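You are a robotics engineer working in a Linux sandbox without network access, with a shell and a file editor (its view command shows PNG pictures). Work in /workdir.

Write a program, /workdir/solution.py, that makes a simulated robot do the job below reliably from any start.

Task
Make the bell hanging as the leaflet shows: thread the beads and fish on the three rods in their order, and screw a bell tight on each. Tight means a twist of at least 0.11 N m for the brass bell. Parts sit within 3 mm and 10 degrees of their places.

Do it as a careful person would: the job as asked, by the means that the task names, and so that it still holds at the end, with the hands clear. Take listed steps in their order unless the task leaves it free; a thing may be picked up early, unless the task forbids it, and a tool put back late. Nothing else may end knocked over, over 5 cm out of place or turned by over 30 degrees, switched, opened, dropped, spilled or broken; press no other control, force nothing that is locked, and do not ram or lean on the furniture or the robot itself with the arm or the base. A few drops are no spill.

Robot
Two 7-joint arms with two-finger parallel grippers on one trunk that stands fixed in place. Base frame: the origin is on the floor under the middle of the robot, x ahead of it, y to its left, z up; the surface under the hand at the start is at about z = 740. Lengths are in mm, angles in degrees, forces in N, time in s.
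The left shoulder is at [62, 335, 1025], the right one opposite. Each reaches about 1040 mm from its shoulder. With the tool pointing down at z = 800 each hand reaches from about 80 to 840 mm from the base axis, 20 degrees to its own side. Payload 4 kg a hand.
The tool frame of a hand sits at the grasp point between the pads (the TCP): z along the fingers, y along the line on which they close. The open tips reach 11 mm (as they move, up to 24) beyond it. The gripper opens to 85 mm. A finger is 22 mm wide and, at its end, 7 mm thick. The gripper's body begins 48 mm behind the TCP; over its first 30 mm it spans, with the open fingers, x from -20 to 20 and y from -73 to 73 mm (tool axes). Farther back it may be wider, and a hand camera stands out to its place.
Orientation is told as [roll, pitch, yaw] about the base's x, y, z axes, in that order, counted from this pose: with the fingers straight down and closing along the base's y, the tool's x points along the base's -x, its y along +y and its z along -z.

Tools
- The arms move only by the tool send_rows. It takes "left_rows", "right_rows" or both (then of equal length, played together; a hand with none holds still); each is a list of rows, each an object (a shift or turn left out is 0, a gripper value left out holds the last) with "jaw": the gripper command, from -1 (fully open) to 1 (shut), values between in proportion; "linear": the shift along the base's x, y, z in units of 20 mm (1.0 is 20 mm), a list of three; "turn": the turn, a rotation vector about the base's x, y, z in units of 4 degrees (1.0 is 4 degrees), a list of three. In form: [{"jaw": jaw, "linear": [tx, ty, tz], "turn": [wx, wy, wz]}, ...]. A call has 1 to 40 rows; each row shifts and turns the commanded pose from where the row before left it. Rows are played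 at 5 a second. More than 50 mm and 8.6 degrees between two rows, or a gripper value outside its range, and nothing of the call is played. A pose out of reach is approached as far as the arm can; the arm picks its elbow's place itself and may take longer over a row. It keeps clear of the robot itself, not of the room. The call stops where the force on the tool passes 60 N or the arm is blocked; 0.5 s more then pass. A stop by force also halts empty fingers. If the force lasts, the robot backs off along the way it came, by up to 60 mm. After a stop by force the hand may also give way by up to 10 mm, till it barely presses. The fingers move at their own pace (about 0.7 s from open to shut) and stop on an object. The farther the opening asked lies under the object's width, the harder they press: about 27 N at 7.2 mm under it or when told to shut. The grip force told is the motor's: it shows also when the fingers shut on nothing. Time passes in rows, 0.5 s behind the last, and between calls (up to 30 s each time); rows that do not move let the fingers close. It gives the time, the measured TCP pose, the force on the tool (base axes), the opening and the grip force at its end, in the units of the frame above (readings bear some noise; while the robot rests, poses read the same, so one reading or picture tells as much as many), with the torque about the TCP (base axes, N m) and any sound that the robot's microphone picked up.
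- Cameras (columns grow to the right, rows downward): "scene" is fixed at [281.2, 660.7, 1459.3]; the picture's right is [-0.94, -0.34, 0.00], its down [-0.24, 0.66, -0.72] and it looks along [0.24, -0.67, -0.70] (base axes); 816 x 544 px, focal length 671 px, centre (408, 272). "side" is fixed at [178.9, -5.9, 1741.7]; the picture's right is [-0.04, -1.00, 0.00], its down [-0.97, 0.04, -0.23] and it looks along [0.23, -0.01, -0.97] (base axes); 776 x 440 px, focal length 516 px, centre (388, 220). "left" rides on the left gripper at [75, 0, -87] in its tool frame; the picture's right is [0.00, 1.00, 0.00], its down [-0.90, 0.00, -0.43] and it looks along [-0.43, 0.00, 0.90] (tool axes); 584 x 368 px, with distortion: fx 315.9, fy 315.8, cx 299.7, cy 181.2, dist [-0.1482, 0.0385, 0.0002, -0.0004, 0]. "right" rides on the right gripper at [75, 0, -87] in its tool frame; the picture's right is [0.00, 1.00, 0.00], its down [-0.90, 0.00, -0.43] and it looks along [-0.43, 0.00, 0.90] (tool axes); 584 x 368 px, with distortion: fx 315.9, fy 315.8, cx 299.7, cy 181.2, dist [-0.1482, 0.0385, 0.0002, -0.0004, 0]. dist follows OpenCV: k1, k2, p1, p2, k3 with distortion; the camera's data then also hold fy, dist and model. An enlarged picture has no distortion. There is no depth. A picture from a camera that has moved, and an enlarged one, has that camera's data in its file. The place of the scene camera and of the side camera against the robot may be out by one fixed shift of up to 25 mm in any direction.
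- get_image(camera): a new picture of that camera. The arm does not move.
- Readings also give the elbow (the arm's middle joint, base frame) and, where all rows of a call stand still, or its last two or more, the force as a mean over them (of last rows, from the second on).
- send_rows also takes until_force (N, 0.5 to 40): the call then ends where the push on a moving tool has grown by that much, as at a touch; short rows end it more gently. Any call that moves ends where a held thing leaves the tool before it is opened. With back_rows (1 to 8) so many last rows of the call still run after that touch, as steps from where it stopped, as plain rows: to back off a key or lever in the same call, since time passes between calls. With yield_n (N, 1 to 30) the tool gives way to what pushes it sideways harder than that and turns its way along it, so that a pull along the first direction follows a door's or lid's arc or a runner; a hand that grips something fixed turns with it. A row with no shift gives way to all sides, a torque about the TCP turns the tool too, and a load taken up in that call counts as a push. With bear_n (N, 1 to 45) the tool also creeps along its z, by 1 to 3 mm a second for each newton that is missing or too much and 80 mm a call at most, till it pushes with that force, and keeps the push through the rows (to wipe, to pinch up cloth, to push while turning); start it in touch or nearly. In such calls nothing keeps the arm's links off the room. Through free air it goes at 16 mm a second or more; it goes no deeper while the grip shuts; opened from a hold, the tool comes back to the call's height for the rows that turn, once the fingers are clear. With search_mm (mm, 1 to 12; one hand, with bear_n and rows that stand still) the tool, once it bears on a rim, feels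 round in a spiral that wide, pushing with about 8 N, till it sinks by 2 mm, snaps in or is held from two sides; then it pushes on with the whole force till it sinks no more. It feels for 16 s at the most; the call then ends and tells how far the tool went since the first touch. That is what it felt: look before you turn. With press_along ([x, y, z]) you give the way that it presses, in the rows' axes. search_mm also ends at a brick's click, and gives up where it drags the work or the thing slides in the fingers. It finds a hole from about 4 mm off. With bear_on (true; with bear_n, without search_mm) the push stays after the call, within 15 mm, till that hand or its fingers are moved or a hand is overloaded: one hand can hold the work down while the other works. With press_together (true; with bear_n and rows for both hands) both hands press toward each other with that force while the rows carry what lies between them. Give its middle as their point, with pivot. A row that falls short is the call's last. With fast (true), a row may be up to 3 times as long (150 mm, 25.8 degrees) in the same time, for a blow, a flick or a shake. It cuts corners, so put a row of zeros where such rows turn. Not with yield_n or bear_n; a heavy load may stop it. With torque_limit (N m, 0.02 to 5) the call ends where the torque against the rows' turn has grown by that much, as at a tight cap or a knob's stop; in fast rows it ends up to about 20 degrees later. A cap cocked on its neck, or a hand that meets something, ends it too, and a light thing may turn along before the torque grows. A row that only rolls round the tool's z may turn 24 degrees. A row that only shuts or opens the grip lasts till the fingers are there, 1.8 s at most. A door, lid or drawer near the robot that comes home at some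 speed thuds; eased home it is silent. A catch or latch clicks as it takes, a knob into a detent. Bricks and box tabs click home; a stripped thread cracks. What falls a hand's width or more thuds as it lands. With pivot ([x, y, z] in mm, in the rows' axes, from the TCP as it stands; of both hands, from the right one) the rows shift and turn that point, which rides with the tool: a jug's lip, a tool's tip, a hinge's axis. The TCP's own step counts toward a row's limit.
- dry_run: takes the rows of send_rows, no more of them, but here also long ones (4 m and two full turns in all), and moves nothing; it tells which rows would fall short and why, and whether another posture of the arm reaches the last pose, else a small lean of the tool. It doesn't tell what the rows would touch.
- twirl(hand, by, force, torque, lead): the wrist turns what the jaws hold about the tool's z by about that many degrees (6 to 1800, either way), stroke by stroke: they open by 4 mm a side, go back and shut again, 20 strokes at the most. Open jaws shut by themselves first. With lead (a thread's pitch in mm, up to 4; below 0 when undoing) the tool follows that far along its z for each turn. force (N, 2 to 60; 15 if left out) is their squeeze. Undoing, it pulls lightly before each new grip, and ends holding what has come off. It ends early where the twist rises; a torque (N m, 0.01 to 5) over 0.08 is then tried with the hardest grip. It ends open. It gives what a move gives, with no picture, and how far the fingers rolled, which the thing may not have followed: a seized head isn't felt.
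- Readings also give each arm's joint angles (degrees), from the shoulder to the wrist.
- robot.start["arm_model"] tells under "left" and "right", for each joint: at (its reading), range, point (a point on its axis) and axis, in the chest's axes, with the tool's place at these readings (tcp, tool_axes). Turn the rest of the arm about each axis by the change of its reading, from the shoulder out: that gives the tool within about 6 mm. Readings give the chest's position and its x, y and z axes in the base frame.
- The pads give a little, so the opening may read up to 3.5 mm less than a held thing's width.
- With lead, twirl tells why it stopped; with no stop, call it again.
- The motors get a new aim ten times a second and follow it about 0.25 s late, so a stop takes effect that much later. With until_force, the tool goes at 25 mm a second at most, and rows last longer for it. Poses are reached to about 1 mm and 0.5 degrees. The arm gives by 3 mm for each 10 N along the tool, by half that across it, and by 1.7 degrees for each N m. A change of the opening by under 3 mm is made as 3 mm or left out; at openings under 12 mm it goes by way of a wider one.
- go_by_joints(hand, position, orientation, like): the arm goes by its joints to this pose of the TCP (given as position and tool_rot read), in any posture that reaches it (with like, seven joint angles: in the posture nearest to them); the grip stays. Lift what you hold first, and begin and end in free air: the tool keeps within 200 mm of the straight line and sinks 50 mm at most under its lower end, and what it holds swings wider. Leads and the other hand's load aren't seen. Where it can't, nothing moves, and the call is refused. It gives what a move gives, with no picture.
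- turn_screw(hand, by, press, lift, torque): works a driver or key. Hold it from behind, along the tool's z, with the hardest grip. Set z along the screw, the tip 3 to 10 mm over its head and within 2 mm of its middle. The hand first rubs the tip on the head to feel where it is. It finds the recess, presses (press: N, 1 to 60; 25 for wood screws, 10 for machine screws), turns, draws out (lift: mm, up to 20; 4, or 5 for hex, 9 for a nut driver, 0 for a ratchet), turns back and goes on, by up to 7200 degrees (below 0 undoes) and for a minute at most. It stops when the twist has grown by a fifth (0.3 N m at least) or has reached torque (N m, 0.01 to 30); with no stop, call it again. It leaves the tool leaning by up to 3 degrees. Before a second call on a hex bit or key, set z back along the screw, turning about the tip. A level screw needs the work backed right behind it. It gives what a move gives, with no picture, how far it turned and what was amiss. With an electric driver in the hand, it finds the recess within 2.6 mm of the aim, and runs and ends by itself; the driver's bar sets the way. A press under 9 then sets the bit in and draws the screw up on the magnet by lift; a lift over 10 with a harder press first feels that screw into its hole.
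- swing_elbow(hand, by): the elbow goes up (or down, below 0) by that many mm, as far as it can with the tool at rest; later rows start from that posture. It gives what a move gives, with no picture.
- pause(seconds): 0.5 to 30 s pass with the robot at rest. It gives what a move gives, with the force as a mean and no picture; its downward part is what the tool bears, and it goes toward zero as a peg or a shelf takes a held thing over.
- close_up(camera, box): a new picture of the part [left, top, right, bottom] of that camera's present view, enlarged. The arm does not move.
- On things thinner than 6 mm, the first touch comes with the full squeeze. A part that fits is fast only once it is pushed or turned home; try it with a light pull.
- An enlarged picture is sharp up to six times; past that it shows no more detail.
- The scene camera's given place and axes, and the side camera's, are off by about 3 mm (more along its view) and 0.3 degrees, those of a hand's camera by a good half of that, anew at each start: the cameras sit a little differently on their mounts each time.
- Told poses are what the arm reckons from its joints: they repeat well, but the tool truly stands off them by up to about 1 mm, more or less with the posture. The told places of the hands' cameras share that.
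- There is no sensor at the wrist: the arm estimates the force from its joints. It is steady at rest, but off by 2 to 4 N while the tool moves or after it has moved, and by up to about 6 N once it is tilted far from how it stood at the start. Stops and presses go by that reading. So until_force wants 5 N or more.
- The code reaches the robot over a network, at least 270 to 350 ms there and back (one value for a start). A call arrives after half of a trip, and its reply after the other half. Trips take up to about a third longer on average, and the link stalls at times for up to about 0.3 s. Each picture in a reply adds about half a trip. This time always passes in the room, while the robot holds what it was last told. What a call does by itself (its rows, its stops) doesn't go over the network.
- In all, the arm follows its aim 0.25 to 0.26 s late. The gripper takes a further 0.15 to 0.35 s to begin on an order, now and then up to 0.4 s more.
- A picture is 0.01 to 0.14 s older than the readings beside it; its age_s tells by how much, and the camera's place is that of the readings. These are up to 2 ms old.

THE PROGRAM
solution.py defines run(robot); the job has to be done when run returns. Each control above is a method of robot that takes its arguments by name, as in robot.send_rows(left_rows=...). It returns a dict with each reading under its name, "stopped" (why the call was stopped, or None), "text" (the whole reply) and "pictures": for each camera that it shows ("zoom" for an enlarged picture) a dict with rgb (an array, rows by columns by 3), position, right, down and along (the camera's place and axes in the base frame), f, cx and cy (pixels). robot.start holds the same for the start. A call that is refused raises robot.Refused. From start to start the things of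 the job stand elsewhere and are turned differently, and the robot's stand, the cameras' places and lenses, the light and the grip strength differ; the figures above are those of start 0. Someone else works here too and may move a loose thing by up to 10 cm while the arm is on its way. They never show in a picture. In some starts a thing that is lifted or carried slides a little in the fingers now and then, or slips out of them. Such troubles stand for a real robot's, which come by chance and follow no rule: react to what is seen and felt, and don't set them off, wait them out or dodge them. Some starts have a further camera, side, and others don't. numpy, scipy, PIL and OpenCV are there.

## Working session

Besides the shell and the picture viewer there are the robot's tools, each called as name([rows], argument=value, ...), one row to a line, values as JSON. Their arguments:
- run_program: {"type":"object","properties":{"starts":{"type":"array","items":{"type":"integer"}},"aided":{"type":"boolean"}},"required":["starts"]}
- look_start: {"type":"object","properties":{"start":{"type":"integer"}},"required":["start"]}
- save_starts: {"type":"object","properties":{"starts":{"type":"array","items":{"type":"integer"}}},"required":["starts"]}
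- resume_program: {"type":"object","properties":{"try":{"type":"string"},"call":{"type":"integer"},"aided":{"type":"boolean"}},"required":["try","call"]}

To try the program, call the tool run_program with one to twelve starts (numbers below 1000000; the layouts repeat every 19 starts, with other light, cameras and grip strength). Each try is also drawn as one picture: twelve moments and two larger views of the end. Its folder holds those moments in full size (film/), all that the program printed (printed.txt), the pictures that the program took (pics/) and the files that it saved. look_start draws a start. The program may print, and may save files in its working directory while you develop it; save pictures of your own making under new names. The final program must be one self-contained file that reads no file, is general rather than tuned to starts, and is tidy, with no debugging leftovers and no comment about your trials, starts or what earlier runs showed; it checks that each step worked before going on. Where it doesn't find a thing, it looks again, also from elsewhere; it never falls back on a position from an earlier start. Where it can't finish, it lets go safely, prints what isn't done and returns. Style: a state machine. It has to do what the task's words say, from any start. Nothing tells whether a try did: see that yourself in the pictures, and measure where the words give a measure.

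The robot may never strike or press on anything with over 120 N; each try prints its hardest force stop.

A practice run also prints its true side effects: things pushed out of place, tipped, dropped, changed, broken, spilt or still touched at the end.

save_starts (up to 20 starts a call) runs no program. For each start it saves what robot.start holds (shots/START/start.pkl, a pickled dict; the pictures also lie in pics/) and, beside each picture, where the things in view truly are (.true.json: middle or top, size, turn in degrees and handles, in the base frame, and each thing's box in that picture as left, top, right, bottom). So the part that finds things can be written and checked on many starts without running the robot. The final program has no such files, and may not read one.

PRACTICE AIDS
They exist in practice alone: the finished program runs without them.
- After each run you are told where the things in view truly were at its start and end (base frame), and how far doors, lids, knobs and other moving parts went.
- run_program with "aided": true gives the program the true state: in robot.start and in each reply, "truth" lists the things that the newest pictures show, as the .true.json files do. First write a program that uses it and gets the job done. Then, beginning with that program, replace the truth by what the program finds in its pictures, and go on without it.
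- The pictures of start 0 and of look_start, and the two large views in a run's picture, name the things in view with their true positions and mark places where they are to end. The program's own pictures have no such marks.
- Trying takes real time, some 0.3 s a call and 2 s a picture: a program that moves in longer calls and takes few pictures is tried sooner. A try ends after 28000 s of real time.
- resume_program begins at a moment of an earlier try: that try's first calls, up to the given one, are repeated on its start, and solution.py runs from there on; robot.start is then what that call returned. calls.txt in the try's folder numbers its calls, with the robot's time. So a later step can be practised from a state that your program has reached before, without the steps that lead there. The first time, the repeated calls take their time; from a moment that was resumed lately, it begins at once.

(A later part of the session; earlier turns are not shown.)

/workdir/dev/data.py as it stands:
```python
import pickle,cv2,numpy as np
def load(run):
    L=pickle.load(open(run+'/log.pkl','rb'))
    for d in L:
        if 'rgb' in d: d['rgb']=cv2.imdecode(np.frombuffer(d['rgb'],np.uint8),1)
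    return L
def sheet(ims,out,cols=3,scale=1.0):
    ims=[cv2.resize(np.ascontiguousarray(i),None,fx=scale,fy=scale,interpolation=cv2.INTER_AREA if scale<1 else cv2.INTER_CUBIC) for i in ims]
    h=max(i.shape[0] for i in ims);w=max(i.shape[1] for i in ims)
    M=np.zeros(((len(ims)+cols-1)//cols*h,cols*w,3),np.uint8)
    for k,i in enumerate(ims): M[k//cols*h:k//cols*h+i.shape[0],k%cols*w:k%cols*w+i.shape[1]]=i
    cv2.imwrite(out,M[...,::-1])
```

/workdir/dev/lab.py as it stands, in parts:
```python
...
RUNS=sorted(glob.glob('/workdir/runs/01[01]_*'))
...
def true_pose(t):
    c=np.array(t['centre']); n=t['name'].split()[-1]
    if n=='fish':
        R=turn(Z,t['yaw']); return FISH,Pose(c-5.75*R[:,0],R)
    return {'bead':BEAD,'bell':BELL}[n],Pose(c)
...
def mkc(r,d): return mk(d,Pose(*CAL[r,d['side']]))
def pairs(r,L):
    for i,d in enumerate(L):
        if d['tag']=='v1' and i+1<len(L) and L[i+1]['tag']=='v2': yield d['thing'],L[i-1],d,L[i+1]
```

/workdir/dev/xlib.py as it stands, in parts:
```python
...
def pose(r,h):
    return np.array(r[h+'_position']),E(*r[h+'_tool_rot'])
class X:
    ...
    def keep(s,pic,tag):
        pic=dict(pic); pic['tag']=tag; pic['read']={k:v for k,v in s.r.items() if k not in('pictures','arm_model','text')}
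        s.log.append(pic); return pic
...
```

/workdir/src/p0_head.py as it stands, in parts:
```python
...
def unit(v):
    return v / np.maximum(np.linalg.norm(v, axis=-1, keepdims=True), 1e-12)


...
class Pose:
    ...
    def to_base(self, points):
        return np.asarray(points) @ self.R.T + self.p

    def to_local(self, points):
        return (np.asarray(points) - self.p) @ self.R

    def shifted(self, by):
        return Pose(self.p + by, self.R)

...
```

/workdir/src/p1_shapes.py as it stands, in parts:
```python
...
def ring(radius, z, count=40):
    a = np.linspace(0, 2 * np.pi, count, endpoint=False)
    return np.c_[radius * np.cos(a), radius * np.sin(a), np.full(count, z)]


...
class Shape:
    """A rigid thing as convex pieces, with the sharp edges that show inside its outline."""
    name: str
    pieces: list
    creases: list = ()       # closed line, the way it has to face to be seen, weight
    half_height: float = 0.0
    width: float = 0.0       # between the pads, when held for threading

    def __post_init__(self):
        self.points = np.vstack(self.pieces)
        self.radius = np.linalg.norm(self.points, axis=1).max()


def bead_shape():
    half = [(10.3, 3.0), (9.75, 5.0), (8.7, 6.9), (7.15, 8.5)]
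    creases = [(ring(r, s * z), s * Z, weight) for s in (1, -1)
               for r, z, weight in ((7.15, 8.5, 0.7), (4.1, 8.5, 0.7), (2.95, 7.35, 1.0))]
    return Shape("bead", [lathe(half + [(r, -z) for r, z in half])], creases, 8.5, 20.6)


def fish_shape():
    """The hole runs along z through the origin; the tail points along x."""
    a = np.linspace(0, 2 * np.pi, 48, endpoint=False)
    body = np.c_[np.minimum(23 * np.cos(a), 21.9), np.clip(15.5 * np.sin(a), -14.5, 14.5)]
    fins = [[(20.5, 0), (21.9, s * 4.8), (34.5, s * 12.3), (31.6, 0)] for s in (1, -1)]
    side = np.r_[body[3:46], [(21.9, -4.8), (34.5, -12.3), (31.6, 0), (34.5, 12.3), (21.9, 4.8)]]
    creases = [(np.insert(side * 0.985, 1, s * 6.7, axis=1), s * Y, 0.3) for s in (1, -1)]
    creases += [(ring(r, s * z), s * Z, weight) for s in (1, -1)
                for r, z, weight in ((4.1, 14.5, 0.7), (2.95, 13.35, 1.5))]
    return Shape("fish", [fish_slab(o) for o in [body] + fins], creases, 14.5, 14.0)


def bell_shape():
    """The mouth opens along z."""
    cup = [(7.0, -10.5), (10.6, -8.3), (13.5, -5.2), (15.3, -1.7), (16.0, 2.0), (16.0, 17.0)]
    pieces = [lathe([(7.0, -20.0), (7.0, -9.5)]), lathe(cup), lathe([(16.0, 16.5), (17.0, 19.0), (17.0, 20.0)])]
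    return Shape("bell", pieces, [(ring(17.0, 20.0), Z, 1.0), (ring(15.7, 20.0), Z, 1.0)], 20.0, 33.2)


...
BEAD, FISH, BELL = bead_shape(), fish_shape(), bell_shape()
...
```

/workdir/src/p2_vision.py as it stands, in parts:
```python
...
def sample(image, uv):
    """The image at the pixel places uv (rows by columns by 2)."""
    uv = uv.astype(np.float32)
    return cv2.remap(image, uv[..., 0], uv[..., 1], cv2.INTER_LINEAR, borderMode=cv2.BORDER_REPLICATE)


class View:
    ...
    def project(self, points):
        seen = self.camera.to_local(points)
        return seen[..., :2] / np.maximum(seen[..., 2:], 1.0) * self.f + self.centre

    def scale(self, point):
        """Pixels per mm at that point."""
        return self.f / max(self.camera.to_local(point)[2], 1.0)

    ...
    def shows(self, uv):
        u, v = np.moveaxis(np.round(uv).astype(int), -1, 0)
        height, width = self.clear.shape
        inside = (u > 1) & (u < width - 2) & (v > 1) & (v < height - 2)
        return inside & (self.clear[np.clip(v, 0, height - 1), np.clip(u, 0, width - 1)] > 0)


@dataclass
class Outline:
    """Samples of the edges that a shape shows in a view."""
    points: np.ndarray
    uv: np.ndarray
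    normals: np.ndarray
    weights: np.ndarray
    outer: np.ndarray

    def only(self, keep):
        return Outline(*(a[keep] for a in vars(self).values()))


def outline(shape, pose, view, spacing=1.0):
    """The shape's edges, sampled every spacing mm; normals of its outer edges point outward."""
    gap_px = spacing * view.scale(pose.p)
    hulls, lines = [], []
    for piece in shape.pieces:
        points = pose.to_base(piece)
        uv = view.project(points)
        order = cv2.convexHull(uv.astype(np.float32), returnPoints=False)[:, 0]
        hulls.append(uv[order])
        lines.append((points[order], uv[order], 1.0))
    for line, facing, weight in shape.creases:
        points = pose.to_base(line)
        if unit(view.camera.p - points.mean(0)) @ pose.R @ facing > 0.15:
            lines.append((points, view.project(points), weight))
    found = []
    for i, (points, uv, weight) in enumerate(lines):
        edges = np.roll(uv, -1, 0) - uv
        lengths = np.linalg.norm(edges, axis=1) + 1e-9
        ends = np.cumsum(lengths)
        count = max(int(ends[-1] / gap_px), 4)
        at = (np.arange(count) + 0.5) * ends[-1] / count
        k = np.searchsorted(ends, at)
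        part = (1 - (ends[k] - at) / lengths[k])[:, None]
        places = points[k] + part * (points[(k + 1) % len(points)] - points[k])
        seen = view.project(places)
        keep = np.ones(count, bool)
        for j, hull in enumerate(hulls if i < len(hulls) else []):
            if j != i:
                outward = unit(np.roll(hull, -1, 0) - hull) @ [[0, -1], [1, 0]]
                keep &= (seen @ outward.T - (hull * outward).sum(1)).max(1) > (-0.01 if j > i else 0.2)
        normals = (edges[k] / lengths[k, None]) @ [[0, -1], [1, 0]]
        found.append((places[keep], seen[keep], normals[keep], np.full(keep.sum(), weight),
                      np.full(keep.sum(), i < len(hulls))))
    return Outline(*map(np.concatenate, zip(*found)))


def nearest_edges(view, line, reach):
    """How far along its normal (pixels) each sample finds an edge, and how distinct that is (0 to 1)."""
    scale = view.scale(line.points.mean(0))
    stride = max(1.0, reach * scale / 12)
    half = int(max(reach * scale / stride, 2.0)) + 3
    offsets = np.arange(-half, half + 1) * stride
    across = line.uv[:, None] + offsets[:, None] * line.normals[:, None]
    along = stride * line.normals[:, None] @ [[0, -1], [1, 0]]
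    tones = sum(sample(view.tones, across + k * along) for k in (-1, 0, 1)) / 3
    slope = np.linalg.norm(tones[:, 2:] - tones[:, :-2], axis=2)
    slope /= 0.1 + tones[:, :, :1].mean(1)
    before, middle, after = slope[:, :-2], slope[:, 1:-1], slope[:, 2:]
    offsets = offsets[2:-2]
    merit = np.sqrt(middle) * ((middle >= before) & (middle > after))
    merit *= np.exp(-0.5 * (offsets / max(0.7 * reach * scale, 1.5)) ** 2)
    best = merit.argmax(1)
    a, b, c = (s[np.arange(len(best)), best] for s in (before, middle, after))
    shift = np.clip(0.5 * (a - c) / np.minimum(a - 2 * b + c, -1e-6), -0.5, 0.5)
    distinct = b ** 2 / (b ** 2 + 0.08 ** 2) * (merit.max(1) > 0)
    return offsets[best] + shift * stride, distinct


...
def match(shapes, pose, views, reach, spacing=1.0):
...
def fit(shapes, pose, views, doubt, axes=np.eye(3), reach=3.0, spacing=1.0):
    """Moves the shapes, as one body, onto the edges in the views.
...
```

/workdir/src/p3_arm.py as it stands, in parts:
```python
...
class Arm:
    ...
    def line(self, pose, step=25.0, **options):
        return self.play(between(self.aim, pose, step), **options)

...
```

View /workdir/view/a.png

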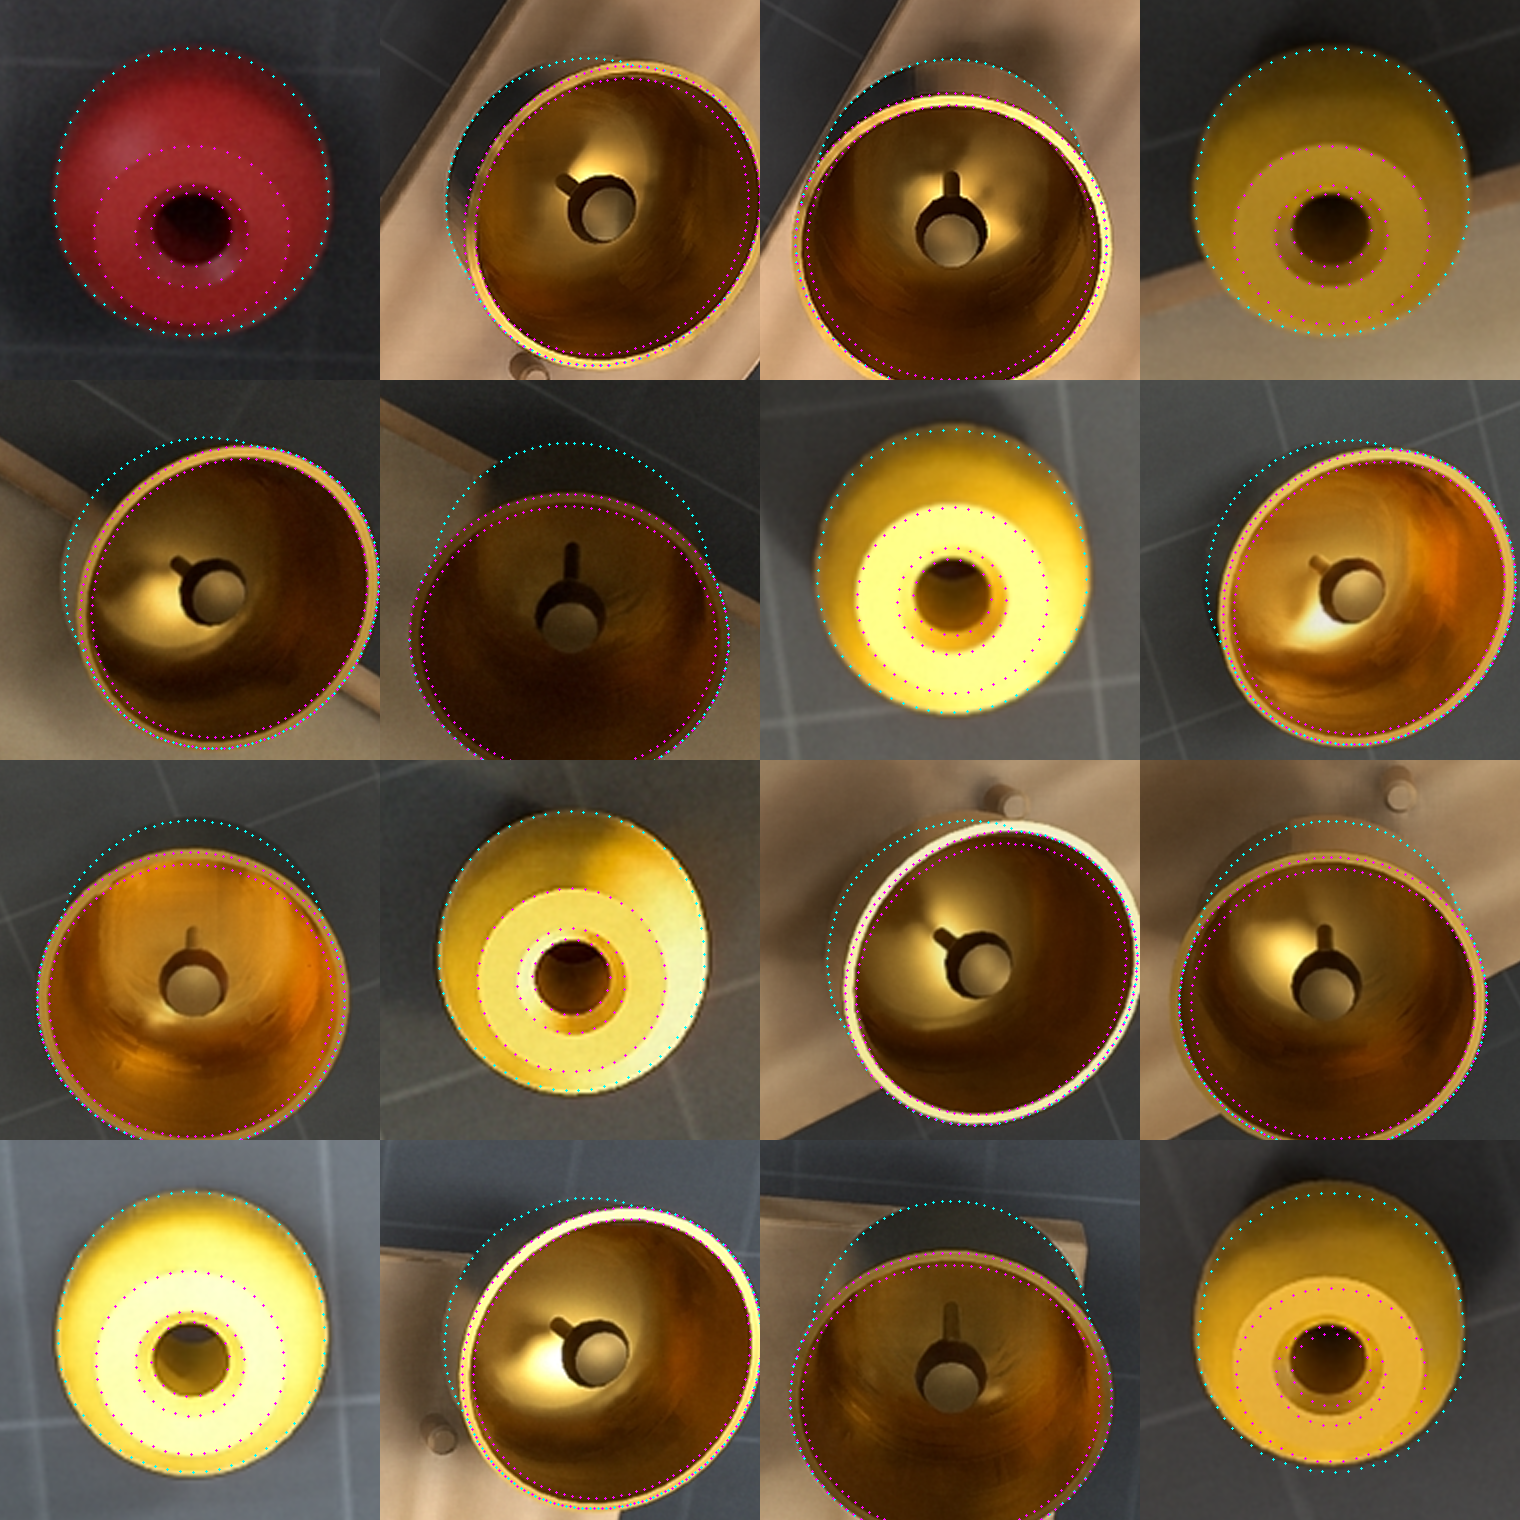

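```bash
cd /workdir; python3 - <<'E'
s=open('src/p1_shapes.py').read()
s=s.replace('''@dataclass
class Shape:''','''@dataclass
class Crease:
    """A closed sharp edge that shows inside a shape's outline."""
    line: np.ndarray
    facing: np.ndarray
    weight: float
    lighter: int = 0         # 1 where its outside is the lighter side, -1 its inside, 0 either
    seen_within: float = 80.0


@dataclass
class Shape:''').replace("    creases: list = ()       # closed line, the way it has to face to be seen, weight\n","    creases: list = ()\n")
s=s.replace('''    creases = [(ring(r, s * z), s * Z, weight) for s in (1, -1)
               for r, z, weight in ((7.15, 8.5, 0.7), (4.1, 8.5, 0.7), (2.95, 7.35, 1.0))]
''','''    creases = hole_creases(8.5) + [Crease(ring(7.1, s * 8.5), s * Z, 0.7) for s in (1, -1)]
''').replace('''def bead_shape():''','''def hole_creases(z):
    """The chamfered ends of a bore along z."""
    return [crease for s in (1, -1) for crease in (Crease(ring(4.15, s * z), s * Z, 0.7),
                                                   Crease(ring(3.0, s * (z - 1.15)), s * Z, 1.5, 1, 50))]


def bead_shape():''')
s=s.replace('''    creases = [(np.insert(side * 0.985, 1, s * 6.7, axis=1), s * Y, 0.3) for s in (1, -1)]
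    creases += [(ring(r, s * z), s * Z, weight) for s in (1, -1)
                for r, z, weight in ((4.1, 14.5, 0.7), (2.95, 13.35, 1.5))]
''','''    creases = hole_creases(14.5) + [Crease(np.insert(side * 0.985, 1, s * 6.7, axis=1), s * Y, 0.3)
                                    for s in (1, -1)]
''')
s=s.replace('''    return Shape("bell", pieces, [(ring(17.0, 20.0), Z, 1.0), (ring(15.7, 20.0), Z, 1.0)], 20.0, 33.2)''','''    creases = [Crease(ring(17.0, 20.0), Z, 0.5), Crease(ring(15.7, 20.0), Z, 1.5, 1),
               Crease(ring(CLR, CLZ), Z, 2.0, -1, 45)]
    return Shape("bell", pieces, creases, 20.0, 33.2)''').replace("def bell_shape():","def bell_shape(CLR=3.2,CLZ=8):")
open('src/p1_shapes.py','w').write(s)
s=open('src/p2_vision.py').read()
s=s.replace("    outer: np.ndarray\n\n    def only","    lighter: np.ndarray\n    outer: np.ndarray\n\n    def only")
s=s.replace("lines.append((points[order], uv[order], 1.0))","lines.append((points[order], uv[order], 1.0, 0))")
s=s.replace('''    for line, facing, weight in shape.creases:
        points = pose.to_base(line)
        if unit(view.camera.p - points.mean(0)) @ pose.R @ facing > 0.15:
            lines.append((points, view.project(points), weight))
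''','''    to_camera = unit(pose.to_local(view.camera.p))
    for crease in shape.creases:
        if to_camera @ crease.facing > np.cos(np.radians(crease.seen_within)):
            points = pose.to_base(crease.line)
            uv = view.project(points)
            way = 1 if cv2.contourArea(uv.astype(np.float32), True) > 0 else -1
            lines.append((points[::way], uv[::way], crease.weight, crease.lighter))
''').replace("for i, (points, uv, weight) in enumerate(lines):","for i, (points, uv, weight, lighter) in enumerate(lines):")
s=s.replace('''        found.append((places[keep], seen[keep], normals[keep], np.full(keep.sum(), weight),
                      np.full(keep.sum(), i < len(hulls))))''','''        found.append((places[keep], seen[keep], normals[keep],
                      *(np.full(keep.sum(), a) for a in (weight, lighter, i < len(hulls)))))''')
s=s.replace('''    slope = np.linalg.norm(tones[:, 2:] - tones[:, :-2], axis=2)
    slope /= 0.1 + tones[:, :, :1].mean(1)
''','''    change = (tones[:, 2:] - tones[:, :-2]) / (0.1 + tones[:, :, :1].mean(1, keepdims=True))
    slope = np.where(line.lighter[:, None] == 0, np.linalg.norm(change, axis=2),
                     np.maximum(line.lighter[:, None] * change[..., 0], 0))
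''').replace("normals of its outer edges point outward","the normals point outward")
open('src/p2_vision.py','w').write(s)
E
cat > /tmp/t.py <<'E'
exec(open('/workdir/dev/lab.py').read())
D={'bead':[],'fish':[],'bell':[]}
for r in RUNS:
    L=load(r)
    for t,n,d1,d2 in pairs(r,L):
        if t['tilt']%180>1: continue
        sh,p0=true_pose(t)
        if sh is not BELL: p0=p0.shifted([0,0,.5])
        if sh is BEAD and len(D['bead'])>70: continue
        for d in (d1,d2):
            v=mkc(r,d); p,s=fit([sh],p0,[v],[3,3,.01,.01,.01,3],spacing=.7); D[sh.name].append((v,p))
def cost(sh,name,re=False):
    c=[]
    for v,p in D[name]:
        m=match([sh],p,[v],.6,.7); c.append((m.weights*np.exp(-.5*(m.misses/.15)**2)).sum()/m.wanted.sum())
    return np.mean(c)
best=[]
for z in np.arange(4,16,1.):
    row=[cost(Shape('x',[np.array([[0,0,0.],[.1,0,0],[0,.1,0],[0,0,.1]])],[Crease(ring(r,z),Z,100,-1,45)]),'bell') for r in (2.6,2.8,3.,3.2,3.4,3.6)]
    print(z,np.array(row))
G={}
for name,sh in(('bead',BEAD),('fish',FISH),('bell',BELL)):
    for v,p in D[name]:
        l=outline(sh,p,v,.7); l=l.only(v.shows(l.uv)); m,dd=nearest_edges(v,l,.8); m/=v.scale(p.p); loc=p.to_local(l.points)
        for a,mm,w,o,wy in zip(loc,m,dd,l.outer,l.normals):
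            rr=np.hypot(*a[:2]); far=(p.R@a)[:2]@(p.p-v.camera.p)[:2]/np.linalg.norm(a[:2])/np.linalg.norm((p.p-v.camera.p)[:2]); far='far' if far>.6 else 'near' if far<-.6 else 'side'
            if sh is BEAD: k=('bead',bool(o),round(a[2]) if o else round(rr),far)
            elif sh is BELL: k=('bell',bool(o),round(a[2]/3)*3 if o else round(rr),far)
            else: k=('fish',bool(o),(round(a[0]/8)*8, 'side' if abs(a[1])>6.5 else 'rim') if o else (round(rr) if rr<5 else 99,),'')
            G.setdefault(k,[]).append((mm,w))
for k,v in sorted(G.items()):
    v=np.array(v)
    if len(v)>250: print(k,len(v),np.percentile(v[:,0],[25,50,75]),'%.2f'%v[:,1].mean())
E
python3 /tmp/t.py
```

```text
4.0 [0.03 0.04 0.04 0.04 0.04 0.04]
5.0 [0.03 0.04 0.04 0.04 0.04 0.04]
6.0 [0.04 0.04 0.04 0.04 0.05 0.05]
7.0 [0.03 0.04 0.04 0.04 0.05 0.05]
8.0 [0.04 0.04 0.04 0.05 0.05 0.06]
9.0 [0.05 0.04 0.05 0.05 0.06 0.06]
10.0 [0.06 0.06 0.05 0.06 0.05 0.05]
11.0 [0.07 0.07 0.06 0.06 0.05 0.05]
12.0 [0.1  0.08 0.08 0.06 0.05 0.04]
13.0 [0.14 0.12 0.09 0.07 0.05 0.04]
14.0 [0.15 0.15 0.13 0.1  0.07 0.05]
15.0 [0.14 0.14 0.15 0.15 0.12 0.08]
('bead', False, 3, 'far') 586 [-0.12 -0.06 -0.03] 0.97
('bead', False, 3, 'near') 591 [-0.19 -0.12 -0.06] 0.97
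('bead', False, 3, 'side') 770 [-0.16 -0.09 -0.06] 0.96
('bead', False, 4, 'far') 815 [-0.01  0.03  0.08] 0.66
('bead', False, 4, 'near') 819 [-0.48 -0.04  0.  ] 0.84
('bead', False, 4, 'side') 1076 [-0.04  0.    0.03] 0.71
('bead', False, 7, 'far') 1394 [0.11 0.18 0.24] 0.69
('bead', False, 7, 'near') 1424 [0.07 0.12 0.17] 0.63
('bead', False, 7, 'side') 1839 [0.11 0.16 0.21] 0.68
('bead', True, -5, 'near') 406 [0.16 0.21 0.26] 0.97
('bead', True, -3, 'near') 1539 [0.11 0.17 0.22] 0.97
('bead', True, -3, 'side') 1075 [0.06 0.13 0.2 ] 0.98
('bead', True, 3, 'far') 362 [0.2  0.27 0.35] 0.98
('bead', True, 3, 'side') 1547 [0.12 0.19 0.25] 0.98
('bead', True, 5, 'far') 1579 [0.21 0.27 0.36] 0.98
('bell', False, 3, 'far') 465 [-0.43  0.09  0.49] 0.44
('bell', False, 3, 'near') 471 [-0.99 -0.27  0.55] 0.19
('bell', False, 3, 'side') 615 [-1.04 -0.59  0.32] 0.43
('bell', False, 16, 'far') 2405 [0.06 0.34 0.77] 0.90
('bell', False, 16, 'near') 2507 [-0.01  0.29  0.71] 0.85
('bell', False, 16, 'side') 3218 [0.02 0.3  0.69] 0.88
('bell', False, 17, 'far') 2599 [-0.26 -0.09  0.15] 0.97
('bell', False, 17, 'near') 2711 [-0.35 -0.11  0.28] 0.96
('bell', False, 17, 'side') 3498 [-0.31 -0.06  0.23] 0.96
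('bell', True, -3, 'near') 1505 [-0.06  0.21  0.61] 0.67
('bell', True, 3, 'near') 791 [-0.07  0.17  0.57] 0.66
('bell', True, 3, 'side') 953 [-0.52 -0.16  0.15] 0.80
('bell', True, 18, 'side') 888 [-0.3  -0.02  0.24] 0.96
('bell', True, 21, 'far') 2603 [-0.26 -0.09  0.14] 0.97
('bell', True, 21, 'side') 2398 [-0.3  -0.06  0.24] 0.96
('fish', False, (3,), '') 1980 [-0.18 -0.11 -0.04] 0.97
('fish', False, (4,), '') 2780 [-0.3  -0.24 -0.18] 0.77
('fish', False, (99,), '') 6891 [-0.51 -0.02  0.19] 0.90
('fish', True, (-24, 'rim'), '') 1485 [-0.04 -0.01  0.01] 0.96
('fish', True, (-24, 'side'), '') 644 [-0.09 -0.04 -0.01] 0.96
('fish', True, (-16, 'side'), '') 1680 [-0.05 -0.01  0.03] 0.96
('fish', True, (-8, 'side'), '') 1646 [-0.03  0.01  0.05] 0.96
('fish', True, (0, 'side'), '') 1639 [-0.03  0.02  0.06] 0.97
('fish', True, (8, 'side'), '') 1627 [-0.03  0.02  0.06] 0.97
('fish', True, (16, 'side'), '') 1625 [-0.03  0.02  0.06] 0.97
('fish', True, (24, 'side'), '') 1643 [-0.01  0.05  0.11] 0.97
('fish', True, (32, 'rim'), '') 1566 [-0.49 -0.39 -0.23] 0.97
('fish', True, (32, 'side'), '') 1948 [-0.21  0.01  0.08] 0.96
```

```bash
cd /workdir; python3 - <<'E'
s=open('src/p1_shapes.py').read()
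s=s.replace("half = [(10.3, 3.0), (9.75, 5.0), (8.7, 6.9), (7.15, 8.5)]","half = [(10.47, 3.0), (10.0, 5.0), (8.9, 6.9), (7.25, 8.5)]").replace("ring(7.1, s * 8.5)","ring(7.25, s * 8.5)")
s=s.replace("def hole_creases(z):","def hole_creases(z, mouth):").replace("ring(4.15, s * z)","ring(mouth, s * z)").replace("ring(3.0, s * (z - 1.15))","ring(2.9, s * (z - mouth + 2.9))").replace("hole_creases(8.5)","hole_creases(8.5, 4.15)").replace("hole_creases(14.5)","hole_creases(14.5, 3.9)")
s=s.replace("(34.5, s * 12.3), (31.6, 0)","(34.1, s * 12.2), (31.4, 0)").replace("(34.5, -12.3), (31.6, 0), (34.5, 12.3)","(34.1, -12.2), (31.4, 0), (34.1, 12.2)").replace("8.5, 20.6)","8.5, 21.0)")
s=s.replace("ring(15.7, 20.0)","ring(15.9, 20.0)").replace("CLR=3.2,CLZ=8","CLR=2.8,CLZ=15")
open('src/p1_shapes.py','w').write(s)
E
cat > /tmp/t.py <<'E'
exec(open('/workdir/dev/lab.py').read())
D=[]
S0=Shape('b',BELL.pieces,BELL.creases[:2])
for r in RUNS:
    L=load(r)
    for t,n,d1,d2 in pairs(r,L):
        if t['tilt']%180>1 or 'bell' not in t['name']: continue
        sh,p0=true_pose(t)
        for d in (d1,d2):
            v=mkc(r,d); p,s=fit([S0],p0,[v],[3,3,.01,.01,.01,3],spacing=.7); D.append((v,p))
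rs=np.arange(14.5,18.2,.1); prof=[]
for v,p in D:
    uv=np.array([v.project(p.to_base(ring(r,20,120))) for r in rs]); g=sample(v.tones,uv)[...,0]; g=np.median(g,1); prof.append(np.gradient(g)/g.max())
prof=np.array(prof); print('inner',rs[prof.argmax(1)]); print('outer',rs[prof.argmin(1)])
def cost(sh):
    c=[]
    for v,p in D:
        m=match([sh],p,[v],.6,.7); c.append((m.weights*np.exp(-.5*(m.misses/.15)**2)).sum()/m.wanted.sum())
    return np.mean(c)
for z in np.arange(13,21,1.):
    print(z,np.array([cost(Shape('x',[np.array([[0,0,0.],[.1,0,0],[0,.1,0],[0,0,.1]])],[Crease(ring(r,z),Z,100,-1,45)])) for r in (2.4,2.6,2.8,3.,3.2,3.4,3.6)]))
ims=[]
for r,k in(('/workdir/runs/011_start226',0),('/workdir/runs/011_start144',0),('/workdir/runs/011_start40',0)):
    for t,n,d1,d2 in pairs(r,load(r)):
        if t['tilt']>60 and 'bell' in t['name']: ims+=[d1['rgb'],d2['rgb']]
sheet(ims[:9],'/workdir/view/a.png',3,.9)
E
python3 /tmp/t.py
```

```text
inner [16.  15.8 16.  16.1 16.3 16.2 16.3 16.2 16.1 16.  16.1 16.1 16.1 17.3 16.1 16.3 16.2 16.1 16.1 16.2 16.2 15.8 16.1 15.8 16.1 16.1 16.1 16.1 16.  16.1 16.1 16.2 16.1 16.4 17.  16.1 16.1 16.4 16.1
 16.  16.1 16.2 16.  16.1 16.  16.2 16.2 16.9 16.  16.1 16.1 16.5 16.1 16. ]
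outer [17.5 18.1 17.3 17.3 17.3 17.1 17.3 17.4 17.3 17.3 17.3 15.  16.9 15.3 17.3 17.  17.3 17.3 17.3 17.5 17.3 17.3 17.3 17.3 17.2 17.  17.3 16.9 17.3 17.3 17.3 17.6 14.9 16.9 17.3 17.4 17.5 17.6 17.3
 16.9 17.2 17.3 17.1 17.5 17.4 16.7 17.  15.2 16.9 17.3 17.3 17.3 17.4 17.4]
13.0 [0.18 0.15 0.12 0.11 0.08 0.06 0.04]
14.0 [0.13 0.19 0.21 0.15 0.1  0.06 0.04]
15.0 [0.08 0.16 0.22 0.22 0.17 0.09 0.06]
16.0 [0.05 0.12 0.18 0.2  0.23 0.2  0.09]
17.0 [0.07 0.09 0.14 0.19 0.19 0.19 0.17]
18.0 [0.07 0.1  0.13 0.14 0.15 0.14 0.14]
19.0 [0.1  0.1  0.1  0.1  0.1  0.11 0.12]
20.0 [0.08 0.08 0.08 0.08 0.08 0.09 0.1 ]
```

View /workdir/view/a.png

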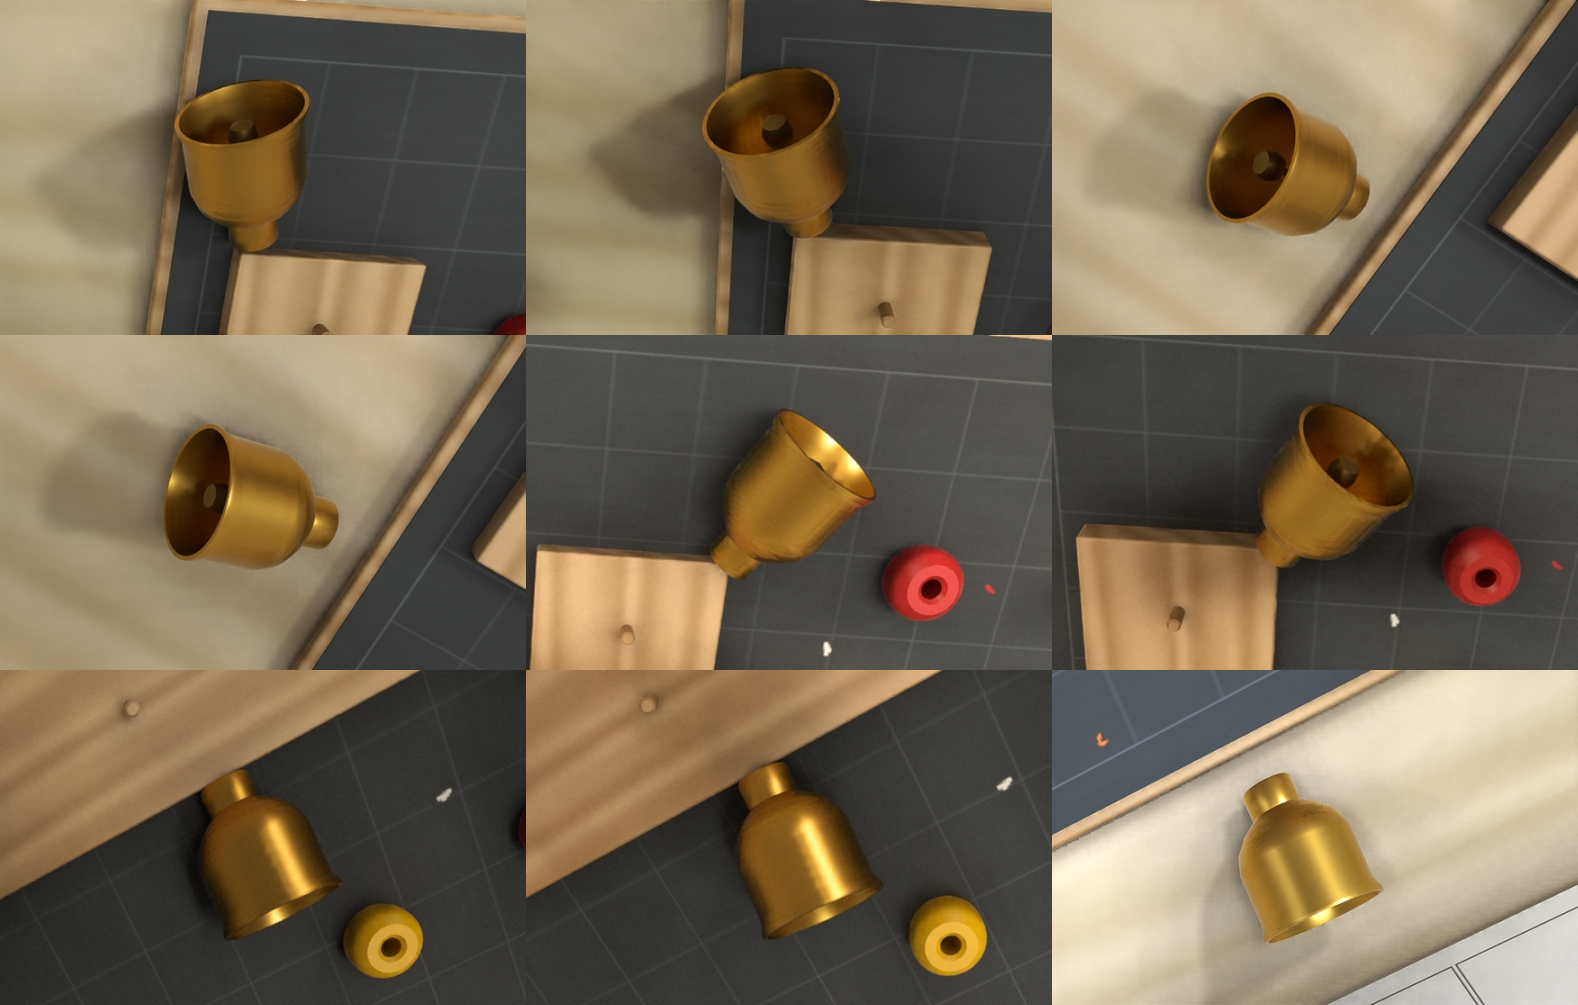

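```bash
cd /workdir && ls -la . src dev runs && cat src/p0_head.py
```

```text
.:
total 56
drwxr-xr-x  9 agent agent  4096 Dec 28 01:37 .
drwxr-xr-x 22 root  root   4096 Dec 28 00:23 ..
drwxr-xr-x  2 agent agent  4096 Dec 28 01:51 dev
drwxr-xr-x  2 agent agent  4096 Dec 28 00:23 pics
drwxr-xr-x 23 agent agent  4096 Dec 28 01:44 runs
drwxr-xr-x 21 agent agent  4096 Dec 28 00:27 shots
-rw-r--r--  1 agent agent 14856 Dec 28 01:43 solution.py
drwxr-xr-x  2 agent agent  4096 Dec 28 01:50 src
drwxr-xr-x  3 agent agent  4096 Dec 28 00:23 start0
drwxr-xr-x  2 agent agent  4096 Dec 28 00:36 view

dev:
total 3264
drwxr-xr-x 2 agent agent    4096 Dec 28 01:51 .
drwxr-xr-x 9 agent agent    4096 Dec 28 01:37 ..
-rw-r--r-- 1 agent agent    4444 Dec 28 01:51 cal.pkl
-rw-r--r-- 1 agent agent     637 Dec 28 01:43 data.py
-rw-r--r-- 1 agent agent    1535 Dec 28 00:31 e1.py
-rw-r--r-- 1 agent agent    1740 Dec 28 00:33 e2.py
-rw-r--r-- 1 agent agent    2359 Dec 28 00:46 e3.py
-rw-r--r-- 1 agent agent     462 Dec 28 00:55 e4.py
-rw-r--r-- 1 agent agent    2320 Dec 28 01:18 e5.py
-rw-r--r-- 1 agent agent    2086 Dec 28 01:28 e6.py
-rw-r--r-- 1 agent agent    3458 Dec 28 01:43 g1.py
-rw-r--r-- 1 agent agent 3271043 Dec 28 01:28 handlog.pkl
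-rw-r--r-- 1 agent agent    1698 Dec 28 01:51 lab.py
-rw-r--r-- 1 agent agent     590 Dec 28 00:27 mont.py
-rw-r--r-- 1 agent agent     823 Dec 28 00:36 rect.py
-rw-r--r-- 1 agent agent     779 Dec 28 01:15 truth.py
-rw-r--r-- 1 agent agent    3924 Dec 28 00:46 xlib.py

runs:
total 92
drwxr-xr-x 23 agent agent 4096 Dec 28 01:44 .
drwxr-xr-x  9 agent agent 4096 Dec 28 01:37 ..
drwxr-xr-x  4 agent agent 4096 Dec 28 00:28 002_start0
drwxr-xr-x  4 agent agent 4096 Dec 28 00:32 003_start0
drwxr-xr-x  4 agent agent 4096 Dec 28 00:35 004_start16
drwxr-xr-x  4 agent agent 4096 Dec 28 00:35 004_start3
drwxr-xr-x  4 agent agent 4096 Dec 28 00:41 005_start0
drwxr-xr-x  4 agent agent 4096 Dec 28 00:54 006_start0
drwxr-xr-x  4 agent agent 4096 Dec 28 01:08 007_start0
drwxr-xr-x  4 agent agent 4096 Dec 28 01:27 008_start0
drwxr-xr-x  4 agent agent 4096 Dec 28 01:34 009_start0
drwxr-xr-x  4 agent agent 4096 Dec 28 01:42 010_start22
drwxr-xr-x  4 agent agent 4096 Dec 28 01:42 010_start27
drwxr-xr-x  4 agent agent 4096 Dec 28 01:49 011_start124
drwxr-xr-x  4 agent agent 4096 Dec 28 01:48 011_start144
drwxr-xr-x  4 agent agent 4096 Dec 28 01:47 011_start164
drwxr-xr-x  4 agent agent 4096 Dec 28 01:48 011_start20
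drwxr-xr-x  4 agent agent 4096 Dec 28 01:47 011_start206
drwxr-xr-x  4 agent agent 4096 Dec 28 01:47 011_start226
drwxr-xr-x  4 agent agent 4096 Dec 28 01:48 011_start246
drwxr-xr-x  4 agent agent 4096 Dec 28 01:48 011_start40
drwxr-xr-x  4 agent agent 4096 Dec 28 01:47 011_start61
drwxr-xr-x  4 agent agent 4096 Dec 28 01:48 011_start81

src:
total 40
drwxr-xr-x 2 agent agent  4096 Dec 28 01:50 .
drwxr-xr-x 9 agent agent  4096 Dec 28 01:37 ..
-rw-r--r-- 1 agent agent  3227 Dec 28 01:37 p0_head.py
-rw-r--r-- 1 agent agent  5329 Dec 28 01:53 p1_shapes.py
-rw-r--r-- 1 agent agent 10656 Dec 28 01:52 p2_vision.py
-rw-r--r-- 1 agent agent  8023 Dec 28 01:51 p3_arm.py
"""Threads the bell hanging as its leaflet shows and screws the three bells tight.

Lengths are in mm, angles in degrees, forces in N; places are in the base frame.
"""
from dataclasses import dataclass, field, replace

import cv2
import numpy as np
from scipy.spatial.transform import Rotation

X, Y, Z = np.eye(3)
TOOL_DOWN = np.diag([-1.0, 1.0, -1.0])

# Heights and sizes of the kit.
TABLE_Z, MAT_Z, STRIP_Z, HOLDER_Z, BAR_Z = 740.0, 748.0, 758.0, 769.0, 777.0
BAR_SIZE = (40.0, 250.0, 20.0)
HOLDER_SIZE = (90.0, 150.0)
ROD_RADIUS = 2.5
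RODS = {"left": (90.0, 71.0), "middle": (0.0, 117.0), "right": (-90.0, 71.0)}  # place, length


# ---------------------------------------------------------------- geometry

def unit(v):
    return v / np.maximum(np.linalg.norm(v, axis=-1, keepdims=True), 1e-12)


def turn(axis, degrees=1.0):
    """The rotation matrix for the rotation vector axis * degrees."""
    return cv2.Rodrigues(np.radians(np.asarray(axis, float) * degrees))[0]


def turn_of(matrix):
    """The rotation vector of a rotation matrix, in degrees."""
    return Rotation.from_matrix(matrix).as_rotvec(degrees=True)


def angle(a, b):
    return float(np.degrees(np.arctan2(np.linalg.norm(np.cross(a, b)), a @ b)))


def wrap(degrees):
    return (degrees + 180.0) % 360.0 - 180.0


def swing(a, b):
    """The shortest rotation vector that takes direction a to direction b."""
    return unit(np.cross(a, b)) * angle(a, b)


def heading(v):
    return float(np.degrees(np.arctan2(v[1], v[0])))


def tool_turn(yaw, pitch=0.0):
    """Tool axes with the camera looking along yaw; pitch leans the fingers that way."""
    return turn(Z, yaw) @ turn(Y, -pitch) @ TOOL_DOWN


@dataclass
class Pose:
    p: np.ndarray
    R: np.ndarray = field(default_factory=lambda: np.eye(3))

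    def __matmul__(self, other):
        return Pose(self.p + self.R @ other.p, self.R @ other.R)

    def inverse(self):
        return Pose(-self.R.T @ self.p, self.R.T)

    def to_base(self, points):
        return np.asarray(points) @ self.R.T + self.p

    def to_local(self, points):
        return (np.asarray(points) - self.p) @ self.R

    def shifted(self, by):
        return Pose(self.p + by, self.R)

    def backed(self, by):
        """This tool pose drawn back along its fingers."""
        return self.shifted(-by * self.R[:, 2])

    def at_height(self, z):
        return Pose(np.array([self.p[0], self.p[1], z]), self.R)

    def lean_and_yaw(self):
        """A tool's axes, split into a lean from the vertical and a yaw."""
        lean = swing(-Z, self.R[:, 2])
        return lean, heading(-(turn(lean).T @ self.R)[:, 0])


def between(a, b, step, yaw_change=None):
    """Tool poses from a to b, at most step mm and 7 degrees apart."""
    (lean_a, yaw_a), (lean_b, yaw_b) = a.lean_and_yaw(), b.lean_and_yaw()
    if yaw_change is None:
        yaw_change = wrap(yaw_b - yaw_a)
    sweep = np.linalg.norm(lean_b - lean_a) + abs(yaw_change)
    count = int(np.ceil(max(np.linalg.norm(b.p - a.p) / step, sweep / 7.0, 1e-6)))
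    return [Pose(a.p + s * (b.p - a.p),
                 turn(lean_a + s * (lean_b - lean_a)) @ tool_turn(yaw_a + s * yaw_change))
            for s in np.arange(1, count + 1) / count]
```

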